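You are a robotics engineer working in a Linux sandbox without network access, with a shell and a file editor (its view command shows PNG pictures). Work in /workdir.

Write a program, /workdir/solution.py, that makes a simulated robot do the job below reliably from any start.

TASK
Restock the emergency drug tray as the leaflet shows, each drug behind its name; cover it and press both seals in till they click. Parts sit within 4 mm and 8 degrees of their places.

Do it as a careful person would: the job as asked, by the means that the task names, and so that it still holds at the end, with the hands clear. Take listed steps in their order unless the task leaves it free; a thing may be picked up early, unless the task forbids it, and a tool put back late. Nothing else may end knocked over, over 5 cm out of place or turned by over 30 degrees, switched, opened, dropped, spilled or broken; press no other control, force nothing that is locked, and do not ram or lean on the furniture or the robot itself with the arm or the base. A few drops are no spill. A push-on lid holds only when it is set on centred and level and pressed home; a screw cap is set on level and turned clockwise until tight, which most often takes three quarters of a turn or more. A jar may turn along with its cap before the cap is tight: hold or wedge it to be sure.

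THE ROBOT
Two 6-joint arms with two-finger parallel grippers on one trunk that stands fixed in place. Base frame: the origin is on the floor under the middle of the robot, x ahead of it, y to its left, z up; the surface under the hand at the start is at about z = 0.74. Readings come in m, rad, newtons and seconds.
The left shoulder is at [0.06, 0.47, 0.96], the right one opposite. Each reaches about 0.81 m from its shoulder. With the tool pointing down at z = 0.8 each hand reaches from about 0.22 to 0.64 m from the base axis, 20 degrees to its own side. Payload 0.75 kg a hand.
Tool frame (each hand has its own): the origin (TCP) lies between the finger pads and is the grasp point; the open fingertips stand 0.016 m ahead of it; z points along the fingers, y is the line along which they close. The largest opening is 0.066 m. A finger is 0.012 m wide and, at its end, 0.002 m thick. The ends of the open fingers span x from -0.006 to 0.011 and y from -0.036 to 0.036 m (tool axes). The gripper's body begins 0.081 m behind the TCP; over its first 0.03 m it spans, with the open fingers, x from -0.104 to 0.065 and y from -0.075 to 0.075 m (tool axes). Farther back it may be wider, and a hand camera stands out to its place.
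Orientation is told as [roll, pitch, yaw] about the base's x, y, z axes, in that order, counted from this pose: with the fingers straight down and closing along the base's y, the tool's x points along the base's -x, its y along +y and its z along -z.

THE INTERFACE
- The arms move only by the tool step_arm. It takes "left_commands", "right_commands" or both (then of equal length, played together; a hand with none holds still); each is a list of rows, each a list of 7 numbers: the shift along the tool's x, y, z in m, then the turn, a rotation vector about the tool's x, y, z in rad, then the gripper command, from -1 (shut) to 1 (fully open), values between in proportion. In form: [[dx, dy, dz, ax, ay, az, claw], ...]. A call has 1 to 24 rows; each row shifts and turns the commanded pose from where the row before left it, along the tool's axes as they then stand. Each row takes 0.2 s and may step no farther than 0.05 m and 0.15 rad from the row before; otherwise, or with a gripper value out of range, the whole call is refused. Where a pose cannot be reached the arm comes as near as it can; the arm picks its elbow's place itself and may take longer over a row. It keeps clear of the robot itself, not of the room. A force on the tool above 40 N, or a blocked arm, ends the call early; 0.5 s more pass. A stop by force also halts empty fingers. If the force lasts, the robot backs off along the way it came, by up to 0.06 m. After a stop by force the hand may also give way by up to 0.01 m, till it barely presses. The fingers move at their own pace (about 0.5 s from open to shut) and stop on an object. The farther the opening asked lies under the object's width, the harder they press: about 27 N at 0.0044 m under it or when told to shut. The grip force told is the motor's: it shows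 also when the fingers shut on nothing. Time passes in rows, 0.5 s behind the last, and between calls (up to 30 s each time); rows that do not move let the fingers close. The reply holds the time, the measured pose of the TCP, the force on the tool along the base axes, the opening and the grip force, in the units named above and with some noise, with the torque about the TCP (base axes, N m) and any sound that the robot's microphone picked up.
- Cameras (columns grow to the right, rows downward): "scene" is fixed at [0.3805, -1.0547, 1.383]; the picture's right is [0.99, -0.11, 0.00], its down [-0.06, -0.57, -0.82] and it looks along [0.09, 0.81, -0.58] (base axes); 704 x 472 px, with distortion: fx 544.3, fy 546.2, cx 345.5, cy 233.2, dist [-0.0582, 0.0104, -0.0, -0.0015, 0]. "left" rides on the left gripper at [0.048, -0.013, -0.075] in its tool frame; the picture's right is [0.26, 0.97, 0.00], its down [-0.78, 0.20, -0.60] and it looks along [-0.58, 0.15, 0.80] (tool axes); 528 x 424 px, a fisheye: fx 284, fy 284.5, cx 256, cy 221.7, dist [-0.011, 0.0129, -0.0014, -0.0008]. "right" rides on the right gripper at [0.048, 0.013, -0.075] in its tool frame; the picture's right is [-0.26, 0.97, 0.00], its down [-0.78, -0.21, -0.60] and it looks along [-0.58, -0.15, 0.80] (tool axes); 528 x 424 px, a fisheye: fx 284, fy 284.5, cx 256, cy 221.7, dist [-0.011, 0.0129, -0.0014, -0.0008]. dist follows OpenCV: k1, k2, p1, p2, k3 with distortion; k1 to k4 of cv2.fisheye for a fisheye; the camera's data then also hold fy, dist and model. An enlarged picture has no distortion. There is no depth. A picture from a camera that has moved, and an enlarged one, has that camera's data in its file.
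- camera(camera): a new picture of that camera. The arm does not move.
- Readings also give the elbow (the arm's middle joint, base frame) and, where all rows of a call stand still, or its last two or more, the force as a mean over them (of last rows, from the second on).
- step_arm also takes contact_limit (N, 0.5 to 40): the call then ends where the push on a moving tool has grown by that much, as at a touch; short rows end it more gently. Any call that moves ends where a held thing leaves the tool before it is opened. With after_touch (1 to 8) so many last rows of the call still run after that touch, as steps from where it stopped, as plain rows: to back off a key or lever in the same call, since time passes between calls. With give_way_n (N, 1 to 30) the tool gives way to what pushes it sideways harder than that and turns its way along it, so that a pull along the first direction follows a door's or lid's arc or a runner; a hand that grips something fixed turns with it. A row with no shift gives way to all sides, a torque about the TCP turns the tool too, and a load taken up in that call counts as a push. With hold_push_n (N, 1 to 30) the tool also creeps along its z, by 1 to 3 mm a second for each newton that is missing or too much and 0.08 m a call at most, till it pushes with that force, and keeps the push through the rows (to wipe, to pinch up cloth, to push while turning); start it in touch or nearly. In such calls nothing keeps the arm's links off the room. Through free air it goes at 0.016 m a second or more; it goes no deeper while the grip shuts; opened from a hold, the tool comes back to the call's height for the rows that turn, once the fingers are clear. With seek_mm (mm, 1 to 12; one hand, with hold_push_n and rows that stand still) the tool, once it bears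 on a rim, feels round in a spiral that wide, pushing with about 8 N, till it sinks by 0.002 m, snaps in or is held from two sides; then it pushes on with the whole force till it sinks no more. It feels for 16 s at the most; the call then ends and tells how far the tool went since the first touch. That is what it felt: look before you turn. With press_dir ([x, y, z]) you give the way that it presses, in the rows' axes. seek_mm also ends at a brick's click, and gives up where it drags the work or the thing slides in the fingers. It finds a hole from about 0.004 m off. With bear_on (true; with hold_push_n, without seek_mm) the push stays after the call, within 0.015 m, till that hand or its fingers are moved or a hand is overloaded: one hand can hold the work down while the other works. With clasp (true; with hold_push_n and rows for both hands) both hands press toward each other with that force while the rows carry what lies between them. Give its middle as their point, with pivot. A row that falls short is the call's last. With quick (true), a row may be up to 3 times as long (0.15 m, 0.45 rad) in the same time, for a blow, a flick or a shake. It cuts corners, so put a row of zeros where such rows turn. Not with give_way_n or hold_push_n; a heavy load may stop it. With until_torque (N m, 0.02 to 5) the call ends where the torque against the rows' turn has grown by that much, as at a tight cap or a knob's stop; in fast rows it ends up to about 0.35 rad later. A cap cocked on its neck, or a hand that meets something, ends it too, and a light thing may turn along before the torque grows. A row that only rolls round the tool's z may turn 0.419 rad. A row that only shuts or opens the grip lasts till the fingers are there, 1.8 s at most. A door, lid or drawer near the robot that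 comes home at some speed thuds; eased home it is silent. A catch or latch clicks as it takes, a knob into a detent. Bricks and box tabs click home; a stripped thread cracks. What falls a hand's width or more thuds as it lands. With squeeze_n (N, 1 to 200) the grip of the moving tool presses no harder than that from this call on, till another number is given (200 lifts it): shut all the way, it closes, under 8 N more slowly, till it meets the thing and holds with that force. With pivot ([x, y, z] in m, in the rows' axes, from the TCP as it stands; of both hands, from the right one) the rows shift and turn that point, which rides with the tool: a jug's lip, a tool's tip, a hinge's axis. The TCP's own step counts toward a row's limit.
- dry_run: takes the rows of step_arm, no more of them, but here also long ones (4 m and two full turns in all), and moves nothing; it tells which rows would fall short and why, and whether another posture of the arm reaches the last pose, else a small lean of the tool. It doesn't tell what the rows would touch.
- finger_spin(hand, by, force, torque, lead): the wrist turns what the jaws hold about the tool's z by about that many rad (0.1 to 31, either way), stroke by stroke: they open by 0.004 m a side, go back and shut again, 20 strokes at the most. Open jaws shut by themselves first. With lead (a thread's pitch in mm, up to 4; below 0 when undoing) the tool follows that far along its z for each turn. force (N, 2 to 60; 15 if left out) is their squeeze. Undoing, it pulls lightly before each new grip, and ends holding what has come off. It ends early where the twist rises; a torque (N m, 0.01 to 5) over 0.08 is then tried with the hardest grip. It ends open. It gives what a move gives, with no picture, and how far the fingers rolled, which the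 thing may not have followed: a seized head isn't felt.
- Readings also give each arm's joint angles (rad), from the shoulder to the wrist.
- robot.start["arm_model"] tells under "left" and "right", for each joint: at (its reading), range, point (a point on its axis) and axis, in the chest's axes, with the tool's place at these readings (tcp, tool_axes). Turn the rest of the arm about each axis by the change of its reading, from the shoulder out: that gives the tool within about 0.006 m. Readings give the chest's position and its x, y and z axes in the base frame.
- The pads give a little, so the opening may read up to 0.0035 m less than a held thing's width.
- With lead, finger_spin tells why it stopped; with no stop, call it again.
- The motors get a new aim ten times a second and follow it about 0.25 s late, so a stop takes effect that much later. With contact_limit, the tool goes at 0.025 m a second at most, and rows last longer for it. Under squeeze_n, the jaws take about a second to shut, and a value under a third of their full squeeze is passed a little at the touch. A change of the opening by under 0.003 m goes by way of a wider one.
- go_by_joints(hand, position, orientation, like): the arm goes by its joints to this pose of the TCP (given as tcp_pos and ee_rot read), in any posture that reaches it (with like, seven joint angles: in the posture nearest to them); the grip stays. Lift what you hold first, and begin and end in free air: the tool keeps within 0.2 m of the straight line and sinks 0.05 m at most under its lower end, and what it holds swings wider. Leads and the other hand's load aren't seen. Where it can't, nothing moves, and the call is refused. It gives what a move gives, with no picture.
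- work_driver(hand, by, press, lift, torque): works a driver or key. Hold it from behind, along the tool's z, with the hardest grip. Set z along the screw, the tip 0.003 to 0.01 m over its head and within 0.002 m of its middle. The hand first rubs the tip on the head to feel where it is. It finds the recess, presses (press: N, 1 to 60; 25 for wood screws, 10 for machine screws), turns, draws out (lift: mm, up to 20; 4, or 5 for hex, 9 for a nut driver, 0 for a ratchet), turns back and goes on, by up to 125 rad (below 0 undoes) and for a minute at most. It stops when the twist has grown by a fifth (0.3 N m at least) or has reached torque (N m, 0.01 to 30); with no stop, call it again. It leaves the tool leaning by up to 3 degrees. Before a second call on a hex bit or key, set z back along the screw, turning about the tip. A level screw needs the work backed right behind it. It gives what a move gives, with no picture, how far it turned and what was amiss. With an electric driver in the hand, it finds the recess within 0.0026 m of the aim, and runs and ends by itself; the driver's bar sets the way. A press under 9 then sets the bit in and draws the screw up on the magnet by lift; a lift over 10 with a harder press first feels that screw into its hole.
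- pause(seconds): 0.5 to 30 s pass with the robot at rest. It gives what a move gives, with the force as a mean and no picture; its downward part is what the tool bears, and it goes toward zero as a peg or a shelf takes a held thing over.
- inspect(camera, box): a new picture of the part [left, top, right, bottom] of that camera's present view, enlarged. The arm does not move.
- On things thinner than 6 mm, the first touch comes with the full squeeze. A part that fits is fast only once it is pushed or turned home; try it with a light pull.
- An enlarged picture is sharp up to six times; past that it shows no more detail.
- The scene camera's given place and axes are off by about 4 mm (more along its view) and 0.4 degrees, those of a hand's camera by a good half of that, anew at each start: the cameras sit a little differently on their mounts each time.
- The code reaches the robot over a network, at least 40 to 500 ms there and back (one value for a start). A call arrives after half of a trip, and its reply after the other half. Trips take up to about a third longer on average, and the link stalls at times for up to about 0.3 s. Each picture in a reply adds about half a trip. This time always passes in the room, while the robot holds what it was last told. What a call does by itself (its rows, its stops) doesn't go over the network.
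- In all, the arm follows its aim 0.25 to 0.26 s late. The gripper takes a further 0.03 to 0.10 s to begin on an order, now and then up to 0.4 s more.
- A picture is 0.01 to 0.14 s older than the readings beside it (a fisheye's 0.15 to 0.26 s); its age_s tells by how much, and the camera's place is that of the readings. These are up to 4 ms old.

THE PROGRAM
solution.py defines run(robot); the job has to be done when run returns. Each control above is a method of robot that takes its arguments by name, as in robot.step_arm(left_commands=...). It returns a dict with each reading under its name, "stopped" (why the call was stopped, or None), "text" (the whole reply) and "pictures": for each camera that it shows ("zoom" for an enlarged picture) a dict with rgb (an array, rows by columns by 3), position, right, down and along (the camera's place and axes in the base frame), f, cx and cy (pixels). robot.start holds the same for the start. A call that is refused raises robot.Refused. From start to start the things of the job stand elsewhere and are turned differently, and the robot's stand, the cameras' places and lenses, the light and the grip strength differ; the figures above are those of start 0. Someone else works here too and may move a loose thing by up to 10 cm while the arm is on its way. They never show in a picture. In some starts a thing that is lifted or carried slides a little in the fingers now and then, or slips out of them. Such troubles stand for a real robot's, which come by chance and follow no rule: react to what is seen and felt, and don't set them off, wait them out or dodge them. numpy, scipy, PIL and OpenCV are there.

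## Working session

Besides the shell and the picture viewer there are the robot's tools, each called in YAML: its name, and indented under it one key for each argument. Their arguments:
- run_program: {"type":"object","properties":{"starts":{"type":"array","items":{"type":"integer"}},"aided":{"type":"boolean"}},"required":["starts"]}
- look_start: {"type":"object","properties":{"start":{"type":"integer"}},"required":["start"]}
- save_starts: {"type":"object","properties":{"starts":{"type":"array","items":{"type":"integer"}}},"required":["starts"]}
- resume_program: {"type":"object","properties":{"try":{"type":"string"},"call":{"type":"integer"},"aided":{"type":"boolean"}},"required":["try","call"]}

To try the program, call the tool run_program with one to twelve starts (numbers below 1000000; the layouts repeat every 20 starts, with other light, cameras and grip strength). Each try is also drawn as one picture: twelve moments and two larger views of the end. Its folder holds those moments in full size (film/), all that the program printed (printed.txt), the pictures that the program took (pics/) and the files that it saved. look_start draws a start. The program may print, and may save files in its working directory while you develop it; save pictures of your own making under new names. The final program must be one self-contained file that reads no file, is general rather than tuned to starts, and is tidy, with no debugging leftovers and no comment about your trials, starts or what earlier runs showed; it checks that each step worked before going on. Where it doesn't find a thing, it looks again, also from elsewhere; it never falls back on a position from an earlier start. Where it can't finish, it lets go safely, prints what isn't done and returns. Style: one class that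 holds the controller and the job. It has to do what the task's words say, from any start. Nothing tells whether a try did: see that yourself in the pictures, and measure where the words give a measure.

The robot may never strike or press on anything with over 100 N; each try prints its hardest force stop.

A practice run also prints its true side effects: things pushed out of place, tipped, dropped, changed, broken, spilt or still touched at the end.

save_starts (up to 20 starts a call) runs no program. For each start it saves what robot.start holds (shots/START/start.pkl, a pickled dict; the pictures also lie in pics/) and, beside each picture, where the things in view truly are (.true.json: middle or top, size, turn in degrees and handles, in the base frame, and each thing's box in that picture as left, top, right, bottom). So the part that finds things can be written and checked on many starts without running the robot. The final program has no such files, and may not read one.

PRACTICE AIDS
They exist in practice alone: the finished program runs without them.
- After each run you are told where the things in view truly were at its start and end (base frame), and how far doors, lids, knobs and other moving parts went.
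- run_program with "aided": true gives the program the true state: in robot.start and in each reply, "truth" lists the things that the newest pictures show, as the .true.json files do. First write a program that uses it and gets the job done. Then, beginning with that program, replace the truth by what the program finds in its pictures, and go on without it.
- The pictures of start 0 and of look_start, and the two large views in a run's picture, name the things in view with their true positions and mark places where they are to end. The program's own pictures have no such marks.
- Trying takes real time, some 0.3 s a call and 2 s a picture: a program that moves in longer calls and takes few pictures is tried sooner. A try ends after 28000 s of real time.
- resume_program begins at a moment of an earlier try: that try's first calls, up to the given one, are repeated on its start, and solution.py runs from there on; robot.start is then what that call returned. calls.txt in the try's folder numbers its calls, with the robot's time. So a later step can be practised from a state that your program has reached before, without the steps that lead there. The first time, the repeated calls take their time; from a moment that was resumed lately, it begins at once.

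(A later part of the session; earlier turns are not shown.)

```bash
cd /workdir; sed -n 1,470p src/40_ctl.py
```

```text
# ---------------------------------------------------------------- the robot and its job

CAMERA_AT = np.array([48, 0, -75]) * MM
# The gripper's housing, the wrist and the camera, and how near to the robot's base each may come when it is low.
BULGES = np.array([[-104, 0, -120], [0, 0, -200], [64, 0, -75]]) * MM
NEAREST = np.array([0.26, 0.26, 0.185])
OPEN = 66 * MM
REACH = 0.595
FARTHEST = 0.72
STIFFNESS = np.array([200, 200, 200, 25, 25, 25])
PARKED = dict(left=aimed(-0.5, 0.1, [0.30, 0.27, 1.02]), right=aimed(0.0, 0.1, [0.36, -0.50, 1.02]))
# How far a hand's model may be off: joint zeros, the arm's footing and the tool's seat.
MODEL_SPREAD = np.r_[np.array([2, 1, 1, 6, 1.5, 6]) * DEG, [4 * MM] * 3, np.array([0.5, 0.7, 0.3]) * DEG,
                     [1 * MM] * 3, [0.3 * DEG] * 3]
WORK_MIDDLE = np.array([0.45, -0.15, 0.8])
LOOSELY = [50, 50, 50, 9, 9, 17]
# Where to aim beside a mouth, one try after the other: along the hand's heading and to its left.
OFFSETS = np.array([[-0.6, 0, 0], [-1.8, 0, 0], [0.4, -0.6, 0], [-0.7, 0.8, 0], [-1.2, -1, 0], [-3, 0, 0], [1.6, 0, 0]]) * MM
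# Where to look for loose parts: hand, middle of the view, heading and tilt.
STATIONS = [("left", (0.39, 0.055), -0.8, 0.15), ("left", (0.53, 0.055), -0.5, 0.3), ("left", (0.36, -0.08), -1.1, 0.3),
            ("left", (0.42, 0.21), -0.3, 0.15), ("left", (0.60, 0.18), -0.6, 0.45), ("right", (0.52, -0.09), 0.8, 0.3),
            ("right", (0.36, -0.16), 0.6, 0.1), ("right", (0.48, -0.27), 0.1, 0.15), ("right", (0.36, -0.34), -0.2, 0.1),
            ("right", (0.62, -0.12), 0.5, 0.5), ("right", (0.40, 0.05), 1.0, 0.35), ("right", (0.52, -0.42), 0.0, 0.2)]


def raised(pose, height):
    return shift(z=height) @ pose


def heading_of(tool):
    return np.arctan2(-tool[0, 1], tool[1, 1])


def meets_base(tool):
    x, _, z = carry(tool, BULGES).T
    return ((x < NEAREST) & (z < 0.87 + np.maximum(0, 0.16 - x))).any()


def slant_cost(tool):
    """The hand works best leaning a little."""
    return 1.5 * (np.pi - lean_of(tool) - 0.25) ** 2


def opening_for(width, skew):
    return min(width + (13 + 35 * abs(skew)) * MM, OPEN)


def around(middle, size):
    return np.asarray(middle) + size * np.array([[x, y, 0] for x in (-1, 0, 1) for y in (-1, 0, 1)])


class Restocker:
    def __init__(self, robot):
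        self.robot = robot
        self.state = robot.start
        self.hands = {}
        for side in ("left", "right"):
            chain = make_chain(robot.start["arm_model"][side], np.array(robot.start["chest position"]))
            picture, read = robot.start["pictures"][side], self.read_pose(side)
            mount = inv(read) @ self.given_pose(picture)
            self.hands[side] = Record(
                side=side, chain=chain, angles=chain.at.copy(), command=read, opening=OPEN, parked=False,
                model=np.zeros(18), given_mount=mount, mount=mount, gain=white_balance(picture["rgb"]), lens=picture,
                lag=np.array([[-4, -19, -7, -4, -6, -6], [4, 7, 9, 4, 3, 6]]) * MM, lead=np.zeros(6),
                load=None, hold=None)
        self.left, self.right = self.hands["left"], self.hands["right"]
        self.tray = self.cover = None
        self.calibrated = self.filled = self.covered = self.clicked = False
        self.loose, self.stocked, self.pinned, self.sealed = [], {}, set(), set()
        self.relay, self.tries = None, Counter()
        self.ceiling = TABLE + 102 * MM
        self.take(robot.start)

    # ------------------------------------------------------------ readings and the hand's model

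    def read_pose(self, side):
        turn = Rotation.from_euler("xyz", self.state[side + "_ee_rot"]).as_matrix()
        return frame(turn @ DOWNWARD, self.state[side + "_tcp_pos"])

    @staticmethod
    def given_pose(picture):
        axes = np.array([picture["right"], picture["down"], picture["along"]]).T
        return frame(Rotation.from_matrix(axes).as_matrix(), picture["position"])

    def take(self, reply):
        self.state = reply
        self.clicked |= any("heard" in row and ("snap" in row or "click" in row) for row in reply.get("text", "").splitlines())
        for hand in self.hands.values():
            rough = np.array(reply[hand.side + "_joint angles"])[JOINTS]
            hand.angles = inverse(hand.chain, self.read_pose(hand.side), rough)[0]
        return reply

    def gap(self, hand):
        return self.state[hand.side + "_opening"]

    @staticmethod
    def footing(model):
        return frame(at=WORK_MIDDLE) @ twist(model[6:12]) @ frame(at=-WORK_MIDDLE)

    def tool(self, hand, angles=None, model=None):
        """Where the fingers truly are."""
        angles, model = hand.angles if angles is None else angles, hand.model if model is None else model
        return self.footing(model) @ forward(hand.chain, angles + model[:6]) @ twist(model[12:])

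    @staticmethod
    def azimuth(hand, place):
        way = place - hand.chain.points[1]
        return np.arctan2(way[1], way[0])

    def angles_for(self, hand, goal):
        """The joint readings at which the fingers truly are at the goal."""
        model = hand.model
        wanted = inv(self.footing(model)) @ goal @ inv(twist(model[12:]))
        angles, miss = inverse(hand.chain, wanted, posture(hand.chain, wanted))
        if miss > 10 * MM:
            raise RuntimeError(f"the {hand.side} hand cannot reach {goal[:3, 3].round(2)}")
        return angles - model[:6]

    # ------------------------------------------------------------ moving
    # Friction holds each joint short of its command. hand.lag tells by how much, when the joint turns
    # backward and forward, and every command leads its goal by that much.

    @staticmethod
    def still(hand, count=1):
        return [[0.0] * 6 + [float(np.clip(2 * hand.opening / OPEN - 1, -1, 1))]] * count

    def rows_to(self, hand, goal, stride=35 * MM):
        way = untwist(inv(hand.command) @ goal)
        count = int(max(1, np.ceil(np.linalg.norm(way[:3]) / stride), np.ceil(np.linalg.norm(way[3:]) / 0.13)))
        hand.command = goal
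        return [[*(twist(way * k / count)[:3, :3].T @ way[:3] / count).tolist(), *(way[3:] / count).tolist(),
                 self.still(hand)[0][6]] for k in range(count)]

    def leads(self, hand, angles, sense):
        """The lead of each joint for its sense of turning; raising the arm takes more when it is stretched."""
        stretch = np.linalg.norm((carry(forward(hand.chain, angles), 0.6 * WRIST) - hand.chain.points[1])[:2])
        backward = hand.lag[0] * [1, (stretch / 0.49) ** 2, 1, 1, 1, 1]
        return np.where(sense > 0, hand.lag[1], np.where(sense < 0, backward, hand.lead))

    def anchor(self, hand):
        hand.command = forward(hand.chain, hand.angles + hand.lead)

    def play(self, hand, rows):
        for begin in range(0, len(rows), 24):
            reply = self.take(self.robot.step_arm(**{hand.side + "_commands": rows[begin:begin + 24]}))
            if reply["stopped"]:
                hand.lead = hand.lag.mean(0)
            if reply["stopped"] or "out of reach" in reply["text"]:
                self.anchor(hand)
                break
        if hand.load and self.gap(hand) < 8 * MM:
            name, hand.load = hand.load.name, None
            raise RuntimeError(f"the {name} slipped out of the fingers")
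        if reply["stopped"]:
            raise RuntimeError(f"the {hand.side} hand was stopped: {reply['stopped']}")
        return reply

    def go(self, hand, *goals, stride=35 * MM, wait=0, straight=False):
        """Go through the poses. To start straight, the joints first take up their new leads."""
        rows, angles, hand.parked = [], hand.angles, False
        for goal in goals:
            before, angles = angles, self.angles_for(hand, goal)
            turned = angles - before
            hand.lead = self.leads(hand, angles, np.sign(turned) * (np.abs(turned) > 0.002))
            command = forward(hand.chain, angles + hand.lead)
            if straight or stride < 10 * MM:
                rows += self.rows_to(hand, forward(hand.chain, before + hand.lead))
            if abs(turned[5]) > 2:
                halfway = forward(hand.chain, before + turned / 2)[:3, :3]
                rows += self.rows_to(hand, frame(halfway, (hand.command[:3, 3] + command[:3, 3]) / 2), stride)
            rows += self.rows_to(hand, command, stride)
        self.play(hand, rows + self.still(hand, wait))
        for joint in np.flatnonzero(np.abs(turned) > 0.03):
            hand.lag[int(turned[joint] > 0), joint] += 0.2 * np.clip(angles[joint] - hand.angles[joint], -0.01, 0.01)

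    def glide(self, hand, goal, stride=6 * MM):
        """Go on the same way, with the same lead."""
        command = forward(hand.chain, self.angles_for(hand, goal) + hand.lead)
        return self.play(hand, self.rows_to(hand, command, stride))

    def bear_down(self, hand, force):
        """Push straight down from where the fingers are."""
        torques = forward(hand.chain, hand.angles + hand.model[:6], True)[1][:3].T @ (-force * UP)
        command = forward(hand.chain, hand.angles + hand.lead + torques / STIFFNESS)
        return self.play(hand, self.rows_to(hand, command, 10 * MM) + self.still(hand))

    def home_in(self, hand, goal, point, tolerance, tries):
        """Bring a point of the tool onto its place from above, with every joint ready to go on straight down.

        The same slow approach is repeated, each time corrected by a part of what the one before missed.
        """
        angles = self.angles_for(hand, goal)
        onward = self.angles_for(hand, raised(goal, -10 * MM)) - angles
        sense = np.where(onward > 0, 1, -1)
        run_up = sense * np.maximum(np.abs(onward), 0.012)
        hand.lead = self.leads(hand, angles, sense)
        slack = sense * np.clip(sense * (hand.lead - self.leads(hand, angles, -sense)), 0.006, 0.03)
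        for attempt in range(tries):
            end = angles + hand.lead
            rows = self.rows_to(hand, forward(hand.chain, end - run_up - slack)) + self.still(hand)
            for share in (1, 2 / 3, 1 / 3, 0):
                rows += self.rows_to(hand, forward(hand.chain, end - share * run_up))
            self.play(hand, rows)
            miss = carry(goal, point) - carry(self.tool(hand), point)
            if attempt and np.linalg.norm(miss) > (14 * MM if attempt < tries - 1 else 7 * MM):
                raise RuntimeError(f"something is in the {hand.side} hand's way")
            if not attempt:
                hand.lag[(sense > 0) * 1, range(6)] += 0.3 * np.clip(angles - hand.angles, -0.01, 0.01)
            if np.linalg.norm(miss * [1, 1, 0.3]) < tolerance * (1 + 0.15 * attempt) or attempt == tries - 1:
                return
            hand.lead = hand.lead + (0.5 if attempt else 0.8) * (angles - hand.angles)

    def grip(self, hand, opening):
        hand.opening = opening
        self.play(hand, self.still(hand))

    def aloft(self, hand, tool):
        """The pose above this one at which the fingers and their load clear everything on the table."""
        lowest = carry(tool, GRIPPER_CORNERS)[:, 2].min()
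        if hand.load:
            lowest = min(lowest, carry(tool @ hand.hold, hand.load.foot * UP)[2] - hand.load.margin)
        return raised(tool, max(0.0, self.ceiling - lowest))

    def rise(self, hand, wait=0):
        tool = self.tool(hand)
        above = self.aloft(hand, tool)
        if above[2, 3] > tool[2, 3] + 5 * MM:
            self.go(hand, above, stride=20 * MM, wait=wait, straight=True)

    def travel(self, hand, goal):
        """Go to the pose by way of the free air above, and come to rest there."""
        other = self.left if hand is self.right else self.right
        self.park(other)
        self.rise(hand)
        goal = self.aloft(hand, goal)
        for attempt in range(4):
            if attempt > 1 or hand.angles[4] < 0 or abs(self.angles_for(hand, goal) - hand.angles)[3] > 2.6:
                self.swing(hand, goal)
            self.go(hand, goal, wait=2)
            if np.abs(untwist(inv(goal) @ self.tool(hand)) * [1, 1, 1, 0.3, 0.3, 0.3]).max() < 15 * MM:
                return
            self.anchor(hand)
        raise RuntimeError(f"the {hand.side} hand does not get to {goal[:3, 3].round(2)}")

    def swing(self, hand, goal):
        """Change the arm's posture by its joints, well above everything."""
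        tool = self.tool(hand)
        self.go(hand, raised(tool, max(5 * MM, self.ceiling + 90 * MM - tool[2, 3])))
        angles = self.angles_for(hand, raised(goal, max(0.0, self.ceiling + 90 * MM - goal[2, 3])))
        pose = forward(hand.chain, angles)
        turn = Rotation.from_matrix(pose[:3, :3] @ DOWNWARD).as_euler("xyz")
        self.take(self.robot.go_by_joints(hand=hand.side, position=pose[:3, 3].tolist(), orientation=turn.tolist(),
                                          like=np.insert(angles, 2, 0).tolist()))
        hand.command = self.read_pose(hand.side)

    def park(self, hand):
        if not hand.parked:
            self.rise(hand)
            self.go(hand, PARKED[hand.side])
            hand.parked = True

    # ------------------------------------------------------------ looking

    def view_of(self, hand, picture):
        angles = inverse(hand.chain, self.given_pose(picture) @ inv(hand.given_mount), hand.angles)[0]
        view = make_view(picture, hand.gain, self.tool(hand, angles) @ hand.mount)
        view.angles, view.hand, view.tool = angles, hand, self.tool(hand, angles)
        return view

    def look(self, hand, points=None):
        """A picture of the hand's camera, enlarged to the part that holds the points."""
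        if points is None:
            return self.view_of(hand, self.robot.camera(camera=hand.side)["pictures"][hand.side])
        lens = make_view(hand.lens, 1, self.tool(hand) @ hand.mount)
        pixels = np.clip(project(lens, points), [70, 0], lens.size - [70, 60])
        low, high = pixels.min(0) - 12, pixels.max(0) + 12
        half = min(max(45, (high - low).max() / 2), lens.size.min() / 2)
        middle = np.clip((low + high) / 2, half, lens.size - half)
        box = [int(round(value)) for value in (*(middle - half), *(middle + half))]
        return self.view_of(hand, self.robot.inspect(camera=hand.side, box=box)["pictures"]["zoom"])

    def view_from(self, hand, target, heading, tilt, distance=0.26):
        """Move the camera to where it sees the target clear of the fingers."""
        self.rise(hand)
        hand.opening = hand.opening if hand.load else OPEN
        pose = aimed(heading, tilt)
        sight = CAMERA_AT + distance * np.array([-0.24, 0, 0.97])
        self.travel(hand, frame(at=target - carry(pose, sight)) @ pose)

    # ------------------------------------------------------------ learning where the hands truly are

    def seat_camera(self, hand):
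        """Find how the camera sits on the gripper, from the fingers that it sees."""
        picture, outline = hand.lens, finger_outline(self.gap(hand))
        for tilt in (0.4, -0.2, None):
            found = fit(make_view(picture, hand.gain, hand.given_mount), lambda eye: outline, np.eye(4),
                        [2.5] * 3 + [0.25] * 3, (25, 16, 10, 6, 4, 3), about=frame(at=CAMERA_AT))
            if found.share > 0.7 and found.strain < 4:
                hand.mount = inv(found.pose) @ hand.given_mount
                return
            if tilt is not None:
                self.go(hand, PARKED[hand.side] @ twist([0, 0, 0, 0, tilt, 0]), wait=2)
                picture = self.robot.camera(camera=hand.side)["pictures"][hand.side]

    def solve_models(self, sights):
        """Fit both hands' models, and the tray's place, to what the cameras saw of the tray."""
        hands = list(self.hands.values())
        noise = np.array([0.3 * MM] * 3 + [0.1 * DEG] * 3)

        def unpack(x):
            models = {hand.side: x[18 * k:18 * k + 18] * MODEL_SPREAD for k, hand in enumerate(hands)}
            return models, yawed(x[38], [x[36], x[37], FOAM])

        def misses(x):
            models, tray = unpack(x)
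            return [untwist(inv(self.tool(sight.hand, sight.angles, models[sight.hand.side]) @ sight.hand.mount)
                            @ tray @ inv(sight.tray)) / noise for sight in sights]

        start = np.r_[(*(hand.model / MODEL_SPREAD for hand in hands), self.tray[:2, 3], yaw_of(self.tray))]
        best = least_squares(lambda x: np.concatenate([*misses(x), x[:36]]), start, x_scale="jac", max_nfev=15).x
        models, self.tray = unpack(best)
        for hand in hands:
            hand.model = models[hand.side]
        return np.abs(misses(best)).max()

    def calibrate(self):
        """Look at the tray from several sides with each hand; its print serves as the gauge."""
        sights = []

        def add(view):
            tray = self.seek_tray(view)
            if tray is not None:
                sights.append(Record(hand=view.hand, angles=view.angles, tray=inv(view.pose) @ tray))
                return self.solve_models(sights)
            return 0.0

        for hand in self.hands.values():
            self.seat_camera(hand)
        add(self.view_of(self.right, self.right.lens))
        if self.tray is None:
            self.find_tray()
        for _ in range(3):
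            worst = 0.0
            for heading, tilt in ((-0.9, 0.05), (-0.4, 0.5), (0.3, 0.55), (0.8, 0.15)):
                middle = self.tray[:3, 3]
                self.view_from(self.right, middle, self.azimuth(self.right, middle) + heading, tilt, 0.25)
                worst = max(worst, add(self.look(self.right, around(middle, 0.13))))
            for place, heading, tilt in (([0.45, 0.0, 0.95], -1.6, 0.55), ([0.36, -0.02, 0.97], -1.1, 0.45),
                                         ([0.30, -0.08, 0.93], -0.6, 0.5), ([0.42, -0.08, 0.87], -1.2, 0.8)):
                self.travel(self.left, aimed(heading, tilt, place))
                worst = max(worst, add(self.look(self.left, around(self.tray[:3, 3], 0.14))))
            if worst < 8 and all(sum(sight.hand is hand for sight in sights) >= 3 for hand in self.hands.values()):
                self.calibrated = True
                return
            sights.clear()
        raise RuntimeError("the views of the tray do not agree")

    # ------------------------------------------------------------ finding things

    def stocked_parts(self):
        return [Record(name=name, pose=self.tray @ pose) for (name, _, _), pose in self.stocked.items()]

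    def part_solids_but(self, one):
        return [body for part in self.loose + self.stocked_parts() if part is not one for body in part_solids(part)]

    def load_solids(self, hand):
        if hand.load and hand.load.name in SHAPES:
            return part_solids(Record(name=hand.load.name, pose=self.tool(hand) @ hand.hold))
        if hand.load or self.covered:
            return cover_screens(self.tool(hand) @ hand.hold if hand.load else self.cover)
        return []

    def match_tray(self, view, start, spread, reaches):
        """The tray's pose as this picture shows it, or None."""
        outline = np.vstack([NAME_OUTLINE] + [pocket_outline(*pocket) for pocket in POCKETS if pocket not in self.stocked]
                            + [lug_outline(carry(inv(start), view.pose[:3, 3]), end) for end in {-1, 1} - self.pinned])
        screens = [body for part in self.stocked_parts() for body in part_solids(part)] + self.load_solids(view.hand)
        found = fit(view, lambda eye: outline, start, spread, reaches, screens=screens, about=frame(
            start[:3, :3], carry(start, np.clip(carry(inv(start), view.tool[:3, 3]), [-0.13, -0.09, 0], [0.13, 0.09, 0]))))
        if found.count < 40 or found.share < 0.55 - 0.2 * ramp(found.count, 60, 120):
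            return None
        self.tray = yawed(yaw_of(found.pose), [*found.pose[:2, 3], FOAM])
        if self.covered:
            self.cover = self.tray @ COVER_SEAT
        return found.pose

    def seek_tray(self, view):
        """Match the tray where it was last seen, or else anywhere in the picture."""
        def starts():
            if self.tray is not None:
                yield self.tray
            yield from find_pattern(view, NAME_PATCHES, FOAM, [0.48, -0.22], 0.34)

        for start in starts():
            rough = fit(view, lambda eye: NAME_OUTLINE, start, LOOSELY, (20, 14, 9, 6))
            pose = self.match_tray(view, rough.pose, LOOSELY, (6, 4, 3)) if rough.count > 60 else None
            if pose is not None:
                return pose
        return None

    def find_tray(self):
        for x, y, heading in ((0.47, -0.26, 0.1), (0.47, -0.14, 0.7), (0.47, -0.38, -0.3)):
            self.view_from(self.right, np.array([x, y, FOAM]), heading, 0.15, 0.30)
            if self.seek_tray(self.look(self.right)) is not None:
                return
        raise RuntimeError("the tray is not to be seen")

    def over_tray(self, place):
        return gaps(np.r_[place[:2], TABLE + MM], tray_solids(self.tray)) < 0

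    def standing_in(self, view, name, depth):
        """The parts of this name that the picture shows upright, outside the tray."""
        found = []
        for start in spot(view, name, standing_poses(name), outline_for(name)):
            match = fit(view, outline_for(name), start, [4, 4, depth, 0.3, 0.3, 0.01 if SHAPES[name].is_round else 10],
                        (9, 6, 4, 3))
            place = match.pose[:3, 3]
            if match.share > (0.7 if name == "seal" else 0.6) and match.count > 30 and place[0] < FARTHEST \
                    and not self.over_tray(place) and all(np.linalg.norm(place - part.pose[:3, 3]) > 15 * MM for part in found):
                found.append(Record(name=name, pose=yawed(yaw_of(match.pose), place), astray=False))
        return found

    def note(self, view, depth):
        """Enter the parts that the picture shows in the list of loose ones; gives their entries."""
        entries = []
        for part in (part for name in dict.fromkeys(self.wanted()) for part in self.standing_in(view, name, depth)):
            known = [old for old in self.loose if np.linalg.norm((old.pose - part.pose)[:2, 3]) < 14 * MM]
            if not known:
                self.loose.append(part)
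                entries.append(part)
            elif known[0].name == part.name and not known[0].astray:
                turn = yaw_of(known[0].pose if SHAPES[part.name].is_round else part.pose)
                known[0].pose = yawed(turn, part.pose[:3, 3])
                entries.append(known[0])
        return entries

    def wanted(self):
        return [pocket[0] for pocket in POCKETS if pocket not in self.stocked] + ["seal"] * (2 - len(self.pinned))

    def named(self, name):
        return [part for part in self.loose if part.name == name]

    def missing(self, name):
        return self.wanted().count(name) > len(self.named(name))

    def survey(self):
        """Look over the table until all the parts that are still wanted have been seen."""
        self.loose, self.relay, views = [], None, []
        for side, (x, y), heading, tilt in STATIONS:
            self.view_from(self.hands[side], np.array([x, y, BOARD + 40 * MM]), heading, tilt, 0.27)
            views.append(self.look(self.hands[side], around([x, y, BOARD + 40 * MM], 0.1)))
            self.note(views[-1], 1)
            if not any(map(self.missing, SHAPES)):
                return
        for name in filter(self.missing, SHAPES):
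            self.find_astray(views, name)
        for part in [part for part in self.loose if part.astray]:
            middle = middle_of(part)
            if self.cover is None and middle[1] < self.tray[1, 3] - 0.1:
                self.find_cover()
            far, hand = min(((np.linalg.norm((middle - hand.chain.points[1])[:2]), hand) for hand in self.hands.values()),
                            key=by_cost)
            self.view_from(hand, middle, self.azimuth(hand, middle), np.clip((far - 0.53) / 0.3, 0.1, 0.9), 0.21)
            self.succeeds(self.look_again, hand, part)

    def match_astray(self, view, part):
        """The part as the picture shows it near this pose, however it lies or leans; or None."""
        axis, eye = part.pose[:3, 2], view.pose[:3, 3]
```

```bash
cd /workdir; sed -n 471,983p src/40_ctl.py | head -c 29000
```

```text
        screens = self.part_solids_but(part)
        match = fit(view, outline_for(part.name, True, True), part.pose, [5, 5, 4, 6, 10, 10], (14, 9, 6, 4, 3),
                    about=yawed(np.arctan2(axis[1], axis[0]), middle_of(part)), screens=screens)
        found = Record(name=part.name, pose=match.pose, astray=True, worth=match.count * match.share ** 3)
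        middle = middle_of(found)
        sunk = max(0.0, TABLE + SHAPES[part.name].width / 2 - middle[2])
        found.pose = frame(at=(eye - middle) * sunk / (eye - middle)[2]) @ found.pose
        is_free = gaps(middle, screens + tray_solids(self.tray)) > 3 * MM and middle[0] < FARTHEST
        is_clear = match.count > 40 and match.share > 0.55 - 0.15 * ramp(match.count, 60, 100)
        return found if is_clear and match.strain < 4 and is_free else None

    def find_astray(self, views, name, guesses=()):
        """Search the pictures for parts of this name that have fallen over or onto the tray."""
        known, found = self.part_solids_but(None), [self.match_astray(view, guess) for view, guess in product(views, guesses)]
        for view, floor, stances in product(views, (BOARD, FOAM), (lying_poses(name), standing_poses(name))):
            def may_be(place):
                return (place[0] < FARTHEST and self.over_tray(place) == (floor == FOAM)
                        and not is_hidden(place, view.pose[:3, 3], known))

            starts = spot(view, name, [raised(stance, floor - BOARD) for stance in stances], outline_for(name, True, True), may_be)
            found += [self.match_astray(view, Record(name=name, pose=start)) for start in starts]
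        for part in sorted(filter(None, found), key=lambda part: -part.worth):
            if self.missing(name) and gaps(middle_of(part), self.part_solids_but(None)) > 3 * MM:
                self.loose.append(part)

    def look_again(self, hand, part):
        """Take a close look at a part; gives its corrected entry in the list of loose ones."""
        middle, count = middle_of(part), len(self.named(part.name))
        view = self.look(hand, around(middle if part.astray else carry(part.pose, SHAPES[part.name].height * UP), 55 * MM))
        if part.astray or not any(entry is part for entry in self.note(view, 2)):
            self.loose = [other for other in self.loose if other is not part]
            self.find_astray([view], part.name, [part])
        if len(self.named(part.name)) < count:
            raise RuntimeError(f"the {part.name} is no longer where it was")
        return min(self.named(part.name), key=lambda other: np.linalg.norm(middle_of(other) - middle))

    def match_load(self, hand, view):
        """Find how the load now sits between the fingers."""
        outline_of, pad = hand.load.outline_of, view.tool @ frame(at=PAD)
        spread, best = [3, 0.5, 3, 0.6, 5, 0.6], None
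        for x, z, pitch in [(0, 0, 0)] + [(x, z, pitch) for x in (0, -4, 4) for z in (0, 5, 10, 15) for pitch in (0, -12, 12)]:
            start = pad @ twist([x * MM, 0, z * MM, 0, pitch * DEG, 0]) @ inv(pad) @ view.tool @ hand.hold
            found = fit(view, outline_of, start, spread, (16, 10, 6, 4, 3), about=pad)
            if best is None or found.count > best.count:
                best = found
            if best.share > 0.7:
                break
        if best.share < 0.45:
            raise RuntimeError(f"the {hand.load.name} cannot be made out between the fingers")
        hand.hold = inv(view.tool) @ best.pose

    # ------------------------------------------------------------ choosing how to hold things

    def obstacles(self, near, without=None):
        parts = [part for part in self.loose + self.stocked_parts()
                 if part is not without and np.linalg.norm((part.pose - near)[:2, 3]) < 0.2]
        solids = [body for part in parts for body in part_solids(part)] + [solid(np.eye(4), 9, 9, 0, TABLE - MM)]
        return solids + (cover_solids(self.cover) if self.cover is not None else [])

    def effort(self, hand, tool, points, solids):
        """How awkward a pose of the tool is; endless where it is out of reach or too near something."""
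        arm = carry(tool, WRIST) - hand.chain.points[1]
        reach = max(np.linalg.norm(arm), np.linalg.norm(arm + (self.ceiling + 30 * MM - tool[2, 3]) * UP))
        if not 0.22 < reach < REACH or tool[2, 2] > -0.35 or meets_base(tool):
            return np.inf
        shoulder, _, swivel, bend, roll = np.abs(posture(hand.chain, tool)[1:])
        if shoulder > 1.17 or swivel > 2 or not 0.22 < bend < 2.05 or roll > 2.8:
            return np.inf
        room = gaps(carry(tool, points), solids).min()
        strain = 0.1 * roll + 0.3 * ramp(reach, REACH - 0.02, REACH) + 0.3 * ramp(bend, 0.45, 0.22)
        return np.inf if room < 2 * MM else (4 * MM / room) ** 2 + strain

    def best_goal(self, hand, hold, width, goals, part=None):
        """Of the poses at which a part may be left, the easiest with this hold, and its effort."""
        points, solids = gripper_points(width + 7 * MM), self.obstacles(goals[0][1], part)
        if not self.over_tray(goals[0][1][:3, 3]):
            solids += tray_solids(self.tray)
        return min(((extra + self.effort(hand, goal @ inv(hold), points, solids), goal) for extra, goal in goals),
                   key=by_cost)

    def grasps(self, hand, part, grip, skew):
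        """For each tilt of the hand, the easiest grasp at this height of the part: its effort, and how the part sits
        between the fingers before and after they shut. They come askew by the given angle and turn the part."""
        shape, is_seal = SHAPES[part.name], part.name == "seal"
        solids, grasps = self.obstacles(part.pose, part) + tray_solids(self.tray), []
        points = {size: gripper_points(opening_for(size, skew)) for size in (shape.length, shape.width)}
        turns = np.arange(-180, 180, 10 if shape.is_round else 90) * DEG if shape.is_round or part.astray else [0.0]
        spins = [yawed(turn) for turn in turns]
        squared = part.pose @ pivoted(skew * part.pose[2, :3], grip * UP)
        for tilt in np.arange(-2.45, 2.5, 0.1) if part.astray else np.arange(0.075, 0.95 if is_seal else 0.7, 0.075):
            leaning, options = aimed(np.pi / 2, tilt, grip * UP) @ frame(at=-PAD), []
            for turn, spin in zip(turns, spins):
                tool = squared @ spin @ leaning
                if tool[2, 2] < -0.55 and abs(tool[2, 1]) < 0.35:
                    hold = inv(tool) @ squared
                    cost = slant_cost(tool) + (4 * tool[2, 1] ** 2 if is_seal or part.astray else 0.1 * turn ** 2)
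                    cost += self.effort(hand, tool, points[breadth(shape, hold)], solids)
                    options.append((cost, inv(tool) @ part.pose, hold))
            grasps += sorted(options, key=by_cost)[:1]
        return sorted(grasps, key=by_cost)

    def best_hold(self, hand, part, goals):
        """The easiest hold that takes the part from where it is to one of the goals, and its effort.

        A fallen drug that cannot be grasped the usual way is grasped near its foot, and askew if need be.
        """
        shape, best = SHAPES[part.name], (np.inf, None)
        ways = [(0.0, shape.grip, 0.0)]
        if is_lying(part) and part.name != "seal":
            ways += [(1 + 5 * abs(skew), shape.height - shape.grip, skew) for skew in (0, -0.2, 0.2, -0.4, 0.4)]
        for extra, grip, skew in ways:
            for cost, first_hold, hold in self.grasps(hand, part, grip, skew) if extra < best[0] else ():
                if extra + cost < best[0]:
                    more, goal = self.best_goal(hand, hold, breadth(shape, hold), goals, part)
                    best = min(best, (extra + cost + more + slant_cost(goal @ inv(hold)), first_hold), key=by_cost)
        return best

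    def best_pick(self, parts, goals):
        """The effort, hand and part with which one of the parts is best taken to one of the goals."""
        return min(((self.best_hold(hand, part, goals)[0], hand, part) for hand in self.hands.values() for part in parts),
                   key=by_cost)

    def lying_spots(self, part, goals):
        """Poses in which to lay a fallen part on bare table so that it can be taken on from there to one of the goals."""
        shape, axis, spots = SHAPES[part.name], part.pose[:3, 2], []
        level = twist([0, 0, 0, *(unit(np.cross(UP, axis)) * (np.pi / 2 - lean_of(part.pose)))]) @ frame(part.pose[:3, :3])
        place = self.free_spots()[0][1][:3, 3] + (shape.length if abs(level[2, 0]) > 0.7 else shape.width) / 2 * UP
        others, self.loose = self.loose, [other for other in self.loose if other is not part]
        for turn in np.arange(0, 360, 30) * DEG:
            laid = Record(name=part.name, pose=yawed(turn, place) @ level @ shift(z=-shape.height / 2), astray=True)
            spots.append((self.best_pick([laid], goals)[0], laid.pose))
        self.loose = others
        return spots

    def on_tray(self, goals):
        return [(extra, self.tray @ goal) for extra, goal in goals]

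    @staticmethod
    def spun(pose, cost_of_turn):
        return [(cost_of_turn * abs(turn), pose @ yawed(turn)) for turn in np.arange(-180, 180, 10) * DEG]

    # ------------------------------------------------------------ handling parts

    def fetch(self, name, goals):
        """Get a part into a hand that can leave it at one of the goals, by way of the table if need be."""
        for _ in range(10):
            parts = self.named(name)
            if not parts:
                raise RuntimeError(f"no {name} is to be seen")
            parts = ([part for part in parts if self.over_tray(middle_of(part))]
                     or [part for part in parts if not part.astray] or parts)
            cost, hand, part = self.best_pick(parts, goals)
            if np.isfinite(cost) if name == "seal" else cost < 1.8 and not is_lying(part):
                if self.pick(hand, part, goals):
                    return hand
            elif not (self.move_on(parts, goals if name == "seal" else self.free_spots())
                      or any(self.move_on([other], self.free_spots()) for other in self.neighbours(parts[0]))):
                break
        raise RuntimeError(f"no hand can take the {name} to its place")

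    def move_on(self, parts, spots):
        """Take one of the parts to one of the spots, or lay it so that this can be done next; tells if there was a way."""
        cost, hand, part = self.best_pick(parts, spots)
        if not np.isfinite(cost) and any(map(is_lying, parts)):
            part = next(filter(is_lying, parts))
            spots = self.lying_spots(part, spots)
            cost, hand, part = self.best_pick([part], spots)
        if np.isfinite(cost) and self.pick(hand, part, spots):
            self.set_down(hand, spots)
        return np.isfinite(cost)

    def neighbours(self, part):
        """The loose drugs that may be in the fingers' way to this part, the nearest first."""
        near = [(gaps(carry(part.pose, SHAPES[part.name].grip * UP), part_solids(other)), other)
                for other in self.loose if other is not part and other.name != "seal"]
        return [other for gap, other in sorted(near, key=by_cost) if gap < 45 * MM]

    def pick(self, hand, part, goals):
        """Take the part up, unless a close look shows that it is not as it was seen; tells whether it is held."""
        shape, hold, before = SHAPES[part.name], self.best_hold(hand, part, goals)[1], part.pose
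        hand.opening = opening_for(breadth(shape, hold), hold[1, 2])
        self.travel(hand, part.pose @ inv(hold))
        part, marks = self.look_again(hand, part), around(carry(inv(hold), PAD), 10 * MM)
        if np.abs(carry(part.pose, marks) - carry(before, marks))[:, :2].max() > 7 * MM:
            return False
        grasp, ends = part.pose @ inv(hold), carry(part.pose, np.outer([shape.foot, shape.height], UP))[:, 2]
        bulge = shape.length / 2 * np.sin(lean_of(part.pose))
        self.reach_down(hand, grasp, ends.max() + bulge - carry(grasp, PAD)[2] + 8 * MM)
        load = Record(name=part.name, outline_of=outline_for(part.name, True, part.astray), foot=shape.foot,
                      margin=bulge + max(0.0, ends[0] - ends[1]), astray=part.astray)
        self.seize(hand, load, part.pose, breadth(shape, hold))
        self.loose = [other for other in self.loose if other is not part]
        self.go(hand, raised(self.tool(hand), 12 * MM - shape.foot), stride=7 * MM)
        return True

    def reach_down(self, hand, grasp, clear):
        self.go(hand, self.aloft(hand, raised(grasp, clear + 8 * MM)), raised(grasp, clear + 8 * MM), stride=20 * MM)
        self.home_in(hand, raised(grasp, clear), PAD, 1.2 * MM, 4)
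        self.glide(hand, grasp, 7 * MM)

    def seize(self, hand, load, pose, width):
        self.grip(hand, 0)
        if not -4 * MM < self.gap(hand) - width < 2 * MM:
            self.grip(hand, width + 10 * MM)
            raise RuntimeError(f"the fingers did not close on the {load.name}")
        load.held, load.origin = self.gap(hand), pose
        hand.load, hand.hold = load, inv(self.tool(hand)) @ pose
        if load.astray:
            hand.hold = pivoted(np.arcsin(hand.hold[1, 2]) * unit(np.cross([0, 1, 0], hand.hold[:3, 2])), PAD) @ hand.hold
        hand.hold[:3, 3] -= np.array([0, carry(hand.hold, carry(inv(hand.hold), PAD) * UP)[1], 0])

    def release(self, hand):
        """Each finger opens by half of the room beside it, so that it touches nothing on its way up."""
        held, hand.load, tool = hand.load.held, None, self.tool(hand)
        solids = self.obstacles(tool) + ([] if self.over_tray(tool[:3, 3]) else tray_solids(self.tray))
        room = gaps(carry(tool, gripper_points(held)), solids).min()
        self.grip(hand, min(held + np.clip(room, 10 * MM, 45 * MM), OPEN))

    def look_at_load(self, hand, *points):
        pose = self.tool(hand) @ hand.hold
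        size = 40 * MM if hand.load.name in SHAPES else 110 * MM
        return self.look(hand, np.vstack([around(carry(pose, hand.load.foot * UP), size),
                                          carry(self.tool(hand), [[0, 0, -30 * MM]]), *points]))

    def set_down(self, hand, goals):
        """Leave the load at one of the goals, outside the tray."""
        load, goal = hand.load, self.easiest(hand, goals)
        clear = 24 * MM if load.name == "seal" else 12 * MM
        self.travel(hand, goal @ inv(hand.hold))
        self.go(hand, raised(goal, clear) @ inv(hand.hold), stride=20 * MM, wait=2)
        self.succeeds(self.match_load, hand, self.look_at_load(hand))
        if load.name == "seal":
            self.home_in(hand, raised(goal, clear) @ inv(hand.hold), carry(hand.hold, load.foot * UP), 0.7 * MM, 5)
            self.glide(hand, goal @ inv(hand.hold))
        else:
            self.go(hand, raised(goal, -2 * MM) @ inv(hand.hold), stride=5 * MM)
        pose = frame(goal[:3, :3], [*(self.tool(hand) @ hand.hold)[:2, 3], goal[2, 3]])
        self.release(hand)
        if load.name == "cover":
            self.cover = pose
        else:
            self.loose.append(Record(name=load.name, pose=pose, astray=lean_of(pose) > 0.05))
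        self.rise(hand)

    def free_spots(self):
        """Poses on bare table that both hands reach."""
        middle = np.array([0.34, -0.11, TABLE])
        if self.relay is None:
            self.view_from(self.left, middle, -1.1, 0.45, 0.25)
            view = self.look(self.left, around(middle, 0.11))
            self.note(view, 1)
            colours, places = top_view(view, middle, TABLE, 0.12, 3 * MM)
            bare = cv2.medianBlur((likeness(to_hsv(colours), BOARD_BLUE) < 0.5).astype(np.uint8), 3)
            self.relay = places, cv2.distanceTransform(bare, cv2.DIST_L2, 3) * 3 * MM
        places, room = self.relay
        solids = tray_solids(self.tray) + [body for part in self.loose for body in part_solids(part)]
        room = np.minimum(np.minimum(room + 15 * MM, gaps(places + 5 * MM * UP, solids)), 50 * MM)
        room = np.where(places[..., 0] > 0.303, room - 0.15 * np.linalg.norm(places - [0.3, -0.09, TABLE], axis=2), -1)
        return self.spun(yawed(-np.pi / 2, places.reshape(-1, 3)[room.argmax()]), 0.2)

    def insert(self, hand, goals, depth, entry, clear):
        """Lower the load into the tray until it is entry deep; gives the goal it goes to and the tool's pose there.

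        The goals are poses in the tray's frame, and they lie depth below the mouth.
        """
        foot = hand.load.foot * UP
        for offset in OFFSETS:
            goal = inv(self.tray) @ self.easiest(hand, self.on_tray(goals))
            self.travel(hand, self.tray @ goal @ inv(hand.hold))
            view = self.look_at_load(hand, around((self.tray @ goal)[:3, 3], 70 * MM))
            self.match_load(hand, view)
            tray = self.match_tray(view, self.tray, [4, 4, 2, 0.5, 0.5, 1.5], (16, 10, 6, 4, 3))
            if tray is None:
                self.find_tray()
                continue
            goal = inv(self.tray) @ self.easiest(hand, self.on_tray(goals))
            self.go(hand, self.aloft(hand, tray @ goal @ inv(hand.hold)),
                    raised(tray @ goal, depth + clear + 5 * MM) @ inv(hand.hold), stride=15 * MM, wait=2)
            view = self.look_at_load(hand)
            self.match_load(hand, view)
            closer = self.match_tray(view, tray, [1.5, 1.5, 1, 0.2, 0.2, 0.2], (10, 6, 4, 3))
            seat = (tray if closer is None else closer) @ goal @ inv(hand.hold)
            seat = frame(at=carry(yawed(heading_of(seat)), offset)) @ seat
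            self.home_in(hand, raised(seat, depth + clear), carry(hand.hold, foot), 0.7 * MM, 5)
            self.glide(hand, raised(seat, depth - entry))
            if (self.tool(hand) - seat)[2, 3] < depth - entry + 3 * MM:
                return goal, seat
        raise RuntimeError(f"the {hand.load.name} does not go into its place")

    def easiest(self, hand, goals):
        cost, goal = self.best_goal(hand, hand.hold, hand.load.held, goals)
        if not np.isfinite(cost):
            raise RuntimeError(f"the {hand.load.name} cannot be put in its place as it is held")
        return goal

    def stock(self, pocket):
        name, x, y = pocket
        slot = shift(x * MM, y * MM, -POCKET_DEPTH)
        goals = self.spun(slot, 0.15) if SHAPES[name].is_round else [(0.0, slot)]
        hand = self.fetch(name, self.on_tray(goals))
        goal, seat = self.insert(hand, goals, POCKET_DEPTH, 7 * MM, 2.5 * MM)
        self.glide(hand, raised(seat, -MM))
        self.release(hand)
        self.stocked[pocket] = goal
        self.rise(hand)

    # ------------------------------------------------------------ the cover

    def match_cover(self, view, starts, spread):
        for start in starts:
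            found = fit(view, cover_outline, start, spread, (24, 16, 10, 6, 4, 3))
            if found.count > 60 and found.share > 0.55:
                return found.pose
        return None

    def find_cover(self):
        stations = [(0.44, -0.575, -0.2), (0.44, -0.48, 0.0), (0.42, -0.66, -0.5), (0.54, -0.57, 0.3)]
        stations.insert(4 if self.cover is None else 0, (*(self.tray if self.cover is None else self.cover)[:2, 3], 0.3))
        for x, y, heading in stations:
            self.view_from(self.right, np.array([x, y, BOARD + COVER_HEIGHT]), heading, 0.1, 0.27)
            view = self.look(self.right, around([x, y, BOARD + COVER_HEIGHT], 0.17))
            pose = self.match_cover(view, spot_cover(view, [x, y]), [15, 15, 15, 3, 3, 8])
            if pose is not None:
                self.cover = yawed(wrap(yaw_of(pose), np.pi), pose[:3, 3])
                return
        raise RuntimeError("the cover is not to be seen")

    def pick_cover(self):
        hand, hold = self.right, inv(aimed(0, 0.1, 12 * MM * UP) @ frame(at=-PAD))
        hand.opening = 34 * MM
        self.travel(hand, raised(self.cover, 50 * MM) @ inv(hold))
        view = self.look(hand, around(self.cover[:3, 3], 75 * MM))
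        pose = self.match_cover(view, [self.cover], [4, 4, 2, 3, 3, 2])
        if pose is None:
            raise RuntimeError("the cover is no longer where it was")
        self.cover = yawed(yaw_of(pose), pose[:3, 3])
        self.reach_down(hand, self.cover @ inv(hold), 20 * MM)
        load = Record(name="cover", outline_of=cover_outline, foot=-COVER_HEIGHT, margin=25 * MM, astray=False)
        self.seize(hand, load, self.cover, 16 * MM)
        self.cover = None
        self.go(hand, raised(self.tool(hand), 25 * MM), stride=7 * MM)

    def put_cover(self):
        hand, skirt = self.right, COVER_HEIGHT - COVER_SEAT[2, 3]
        self.find_cover()
        self.pick_cover()
        _, seat = self.insert(hand, [(0.0, COVER_SEAT), (0.0, COVER_SEAT @ yawed(np.pi))], skirt, 10 * MM, 4 * MM)
        self.glide(hand, raised(seat, -3 * MM))
        self.release(hand)
        self.cover, self.ceiling = self.tray @ COVER_SEAT, FOAM + 105 * MM
        self.go(hand, raised(seat, 60 * MM), stride=20 * MM, straight=True)
        if not self.cover_sits():
            raise RuntimeError("the cover does not sit on the tray")

    def cover_sits(self):
        self.covered = True
        self.view_from(self.right, carry(self.tray, COVER_SEAT[:3, 3]), self.azimuth(self.right, self.tray[:3, 3]), 0.1, 0.24)
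        view = self.look(self.right, around(carry(self.tray, COVER_SEAT[:3, 3]), 0.16))
        tray = self.seek_tray(view)
        cover = None if tray is None else self.match_cover(view, [tray @ COVER_SEAT], [6, 6, 10, 3, 3, 3])
        self.covered = cover is not None and np.abs(
            carry(inv(tray @ COVER_SEAT) @ cover, around([0, 0, 0], 0.1)) - around([0, 0, 0], 0.1)).max() < 4.5 * MM
        return self.covered

    # ------------------------------------------------------------ the seals

    def put_seal(self, end):
        goals = self.spun(shift(end * LUG, 0, SEAL_SEAT + 8 * MM), 0)
        hand = self.fetch("seal", self.on_tray(goals))
        goal, seat = self.insert(hand, goals, 12 * MM, 10 * MM, 2.5 * MM)
        self.glide(hand, raised(seat, -2 * MM))
        self.release(hand)
        self.pinned.add(end)
        self.rise(hand)

    def press_seal(self, end):
        top = SEAL_SEAT + SHAPES["seal"].height
        points, solids = gripper_points(0), cover_solids(self.cover)

        def pressing(place, heading, tilt):
            return aimed(heading, tilt, place) @ shift(-(4 + 4 * ramp(tilt, 0, 0.05)) * MM, 0, -TIP)

        place = carry(self.tray, [end * (LUG + MM), 0, top])
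        cost, hand, tool = min(((self.effort(hand, tool, points, solids) + 8 * tilt, hand, tool)
                                for hand in self.hands.values() for tilt in np.arange(0, 0.9, 0.05)
                                for tool in (pressing(place, heading, tilt) for heading in np.arange(-180, 180, 10) * DEG)),
                               key=by_cost)
        hand.opening = 0
        self.travel(hand, tool)
        before = self.tray
        self.check_seal(hand, end)
        if np.linalg.norm((self.tray - before)[:2, 3]) > 10 * MM:
            raise RuntimeError("the tray is no longer where it was")
        tool = self.tray @ inv(before) @ tool
        self.clicked = False
        self.reach_down(hand, raised(tool, 5 * MM), 15 * MM)
        for force in (12, 16, 20):
            if not self.clicked:
                self.bear_down(hand, force)
        miss = (self.tool(hand) - tool)[:3, 3]
        self.go(hand, raised(tool, 20 * MM), stride=12 * MM, straight=True)
        self.rise(hand, 2)
        self.check_seal(hand, end)
        was_home = abs(miss[2]) < 1.5 * MM and np.linalg.norm(miss) < 6 * MM
        if not (self.clicked or was_home):
            raise RuntimeError("a seal did not click home")
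        self.sealed.add(end)

    def check_seal(self, hand, end):
        """See that the seal stands in its lug."""
        view = self.look(hand, around(carry(self.tray, [end * 125 * MM, 0, 10 * MM]), 70 * MM))
        tray = self.match_tray(view, self.tray, [4, 4, 2, 0.5, 0.5, 1.5], (16, 10, 6, 4, 3))
        if tray is None:
            self.find_tray()
            raise RuntimeError("the tray is no longer where it was")
        seat = tray @ shift(end * LUG, 0, SEAL_SEAT + 2 * MM)
        if fit(view, outline_for("seal"), seat, [0.5, 0.5, 5, 1, 1, 0.01], (16, 10, 6, 4, 3)).share < 0.5:
            self.pinned.discard(end)
            raise RuntimeError("a seal is not in its lug")

    # ------------------------------------------------------------ the job

    def check_tray(self):
        """See which pockets hold their drug, seated; those that should but do not seem to get further looks."""
        slots = {pocket: shift(pocket[1] * MM, pocket[2] * MM, -POCKET_DEPTH) for pocket in POCKETS}
        seated = set()
        for x, y, distance in ((-55, 10, 0.27), (45, 0, 0.27), (-10, 20, 0.31)):
            target = carry(self.tray, np.array([x, y, 32]) * MM)
            self.view_from(self.right, target, yaw_of(self.tray) + np.pi / 2, 0.4, distance)
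            view = self.look(self.right, around(raised(self.tray, 30 * MM)[:3, 3], 0.13))
            tray = self.seek_tray(view)
            if tray is None:
                self.find_tray()
                continue
            solids = {pocket: part_solids(Record(name=pocket[0], pose=tray @ slots[pocket])) for pocket in self.stocked}
            seated |= {pocket for pocket in POCKETS if self.sits(
                view, pocket[0], tray @ slots[pocket], [solids[other][0] for other in solids if other != pocket])}
            if seated >= set(self.stocked):
                break
        self.stocked = {pocket: slots[pocket] for pocket in seated}

    @staticmethod
    def sits(view, name, pose, screens):
        found = fit(view, outline_for(name), pose, [1.5, 1.5, 1, 1, 1, 0.01 if SHAPES[name].is_round else 2], (8, 5, 3),
                    screens=screens)
        top = SHAPES[name].height * UP
        return found.count > 24 and found.share > 0.45 and np.linalg.norm(carry(found.pose, top) - carry(pose, top)) < 5 * MM

    def free_hands(self):
        """Stand drugs on the table; put a fallen one, a seal or the cover back where it was taken from."""
        for hand in self.hands.values():
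            if hand.load:
                self.rise(hand)
                goes_back = hand.load.astray or hand.load.name in ("seal", "cover")
                self.set_down(hand, [(0.0, hand.load.origin)] if goes_back else self.free_spots())

    def fill_tray(self):
        """Stock the pockets in the leaflet's order; one that has failed three times waits for the others."""
        for pocket in sorted(POCKETS, key=lambda pocket: self.tries[pocket] // 3):
            if pocket not in self.stocked:
                self.tries[pocket] += 1
                self.stock(pocket)
        self.check_tray()
        if len(self.stocked) < len(POCKETS):
            raise RuntimeError("not every drug sits in its pocket")
        self.filled = True

    def work(self):
        """Take the job on from wherever it stands."""
        self.free_hands()
        if not self.calibrated:
            self.calibrate()
        elif not self.filled:
            self.check_tray()
        if not self.filled:
            self.survey()
            self.fill_tray()
        if not self.covered:
            self.put_cover()
        if len(self.pinned) < 2:
            self.survey()
        for end in (-1, 1):
            if end not in self.pinned:
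                self.put_seal(end)
            if end not in self.sealed:
                self.press_seal(end)

    def undone(self):
        return ([f"stock {pocket[0]}" for pocket in POCKETS if pocket not in self.stocked]
                + ["cover the tray"] * (not self.covered) + ["press in a seal"] * (2 - len(self.sealed)))

    def succeeds(self, step, *arguments):
        try:
            step(*arguments)
            return True
        except (RuntimeError, self.robot.Refused) as trouble:
            self.report(trouble)
            return False

    def report(self, trouble):
        print("Trouble:", trouble)

    def run(self):
        """Work on after a trouble for as long as the job still gets further; then clear the hands."""
        fewest, failures = len(self.undone()), 0
        while failures < 4 and not self.succeeds(self.work):
            failures = 1 if len(self.undone()) < fewest else failures + 1
            fewest = min(fewest, len(self.undone()))
        self.succeeds(self.free_hands)
        for hand in self.hands.values():
            self.succeeds(self.park, hand)
        steps = ", ".join(f"{count} x {step}" for step, count in Counter(self.undone()).items())
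        print(f"Not done: {steps}." if steps else "The tray is stocked, covered and sealed.")
```

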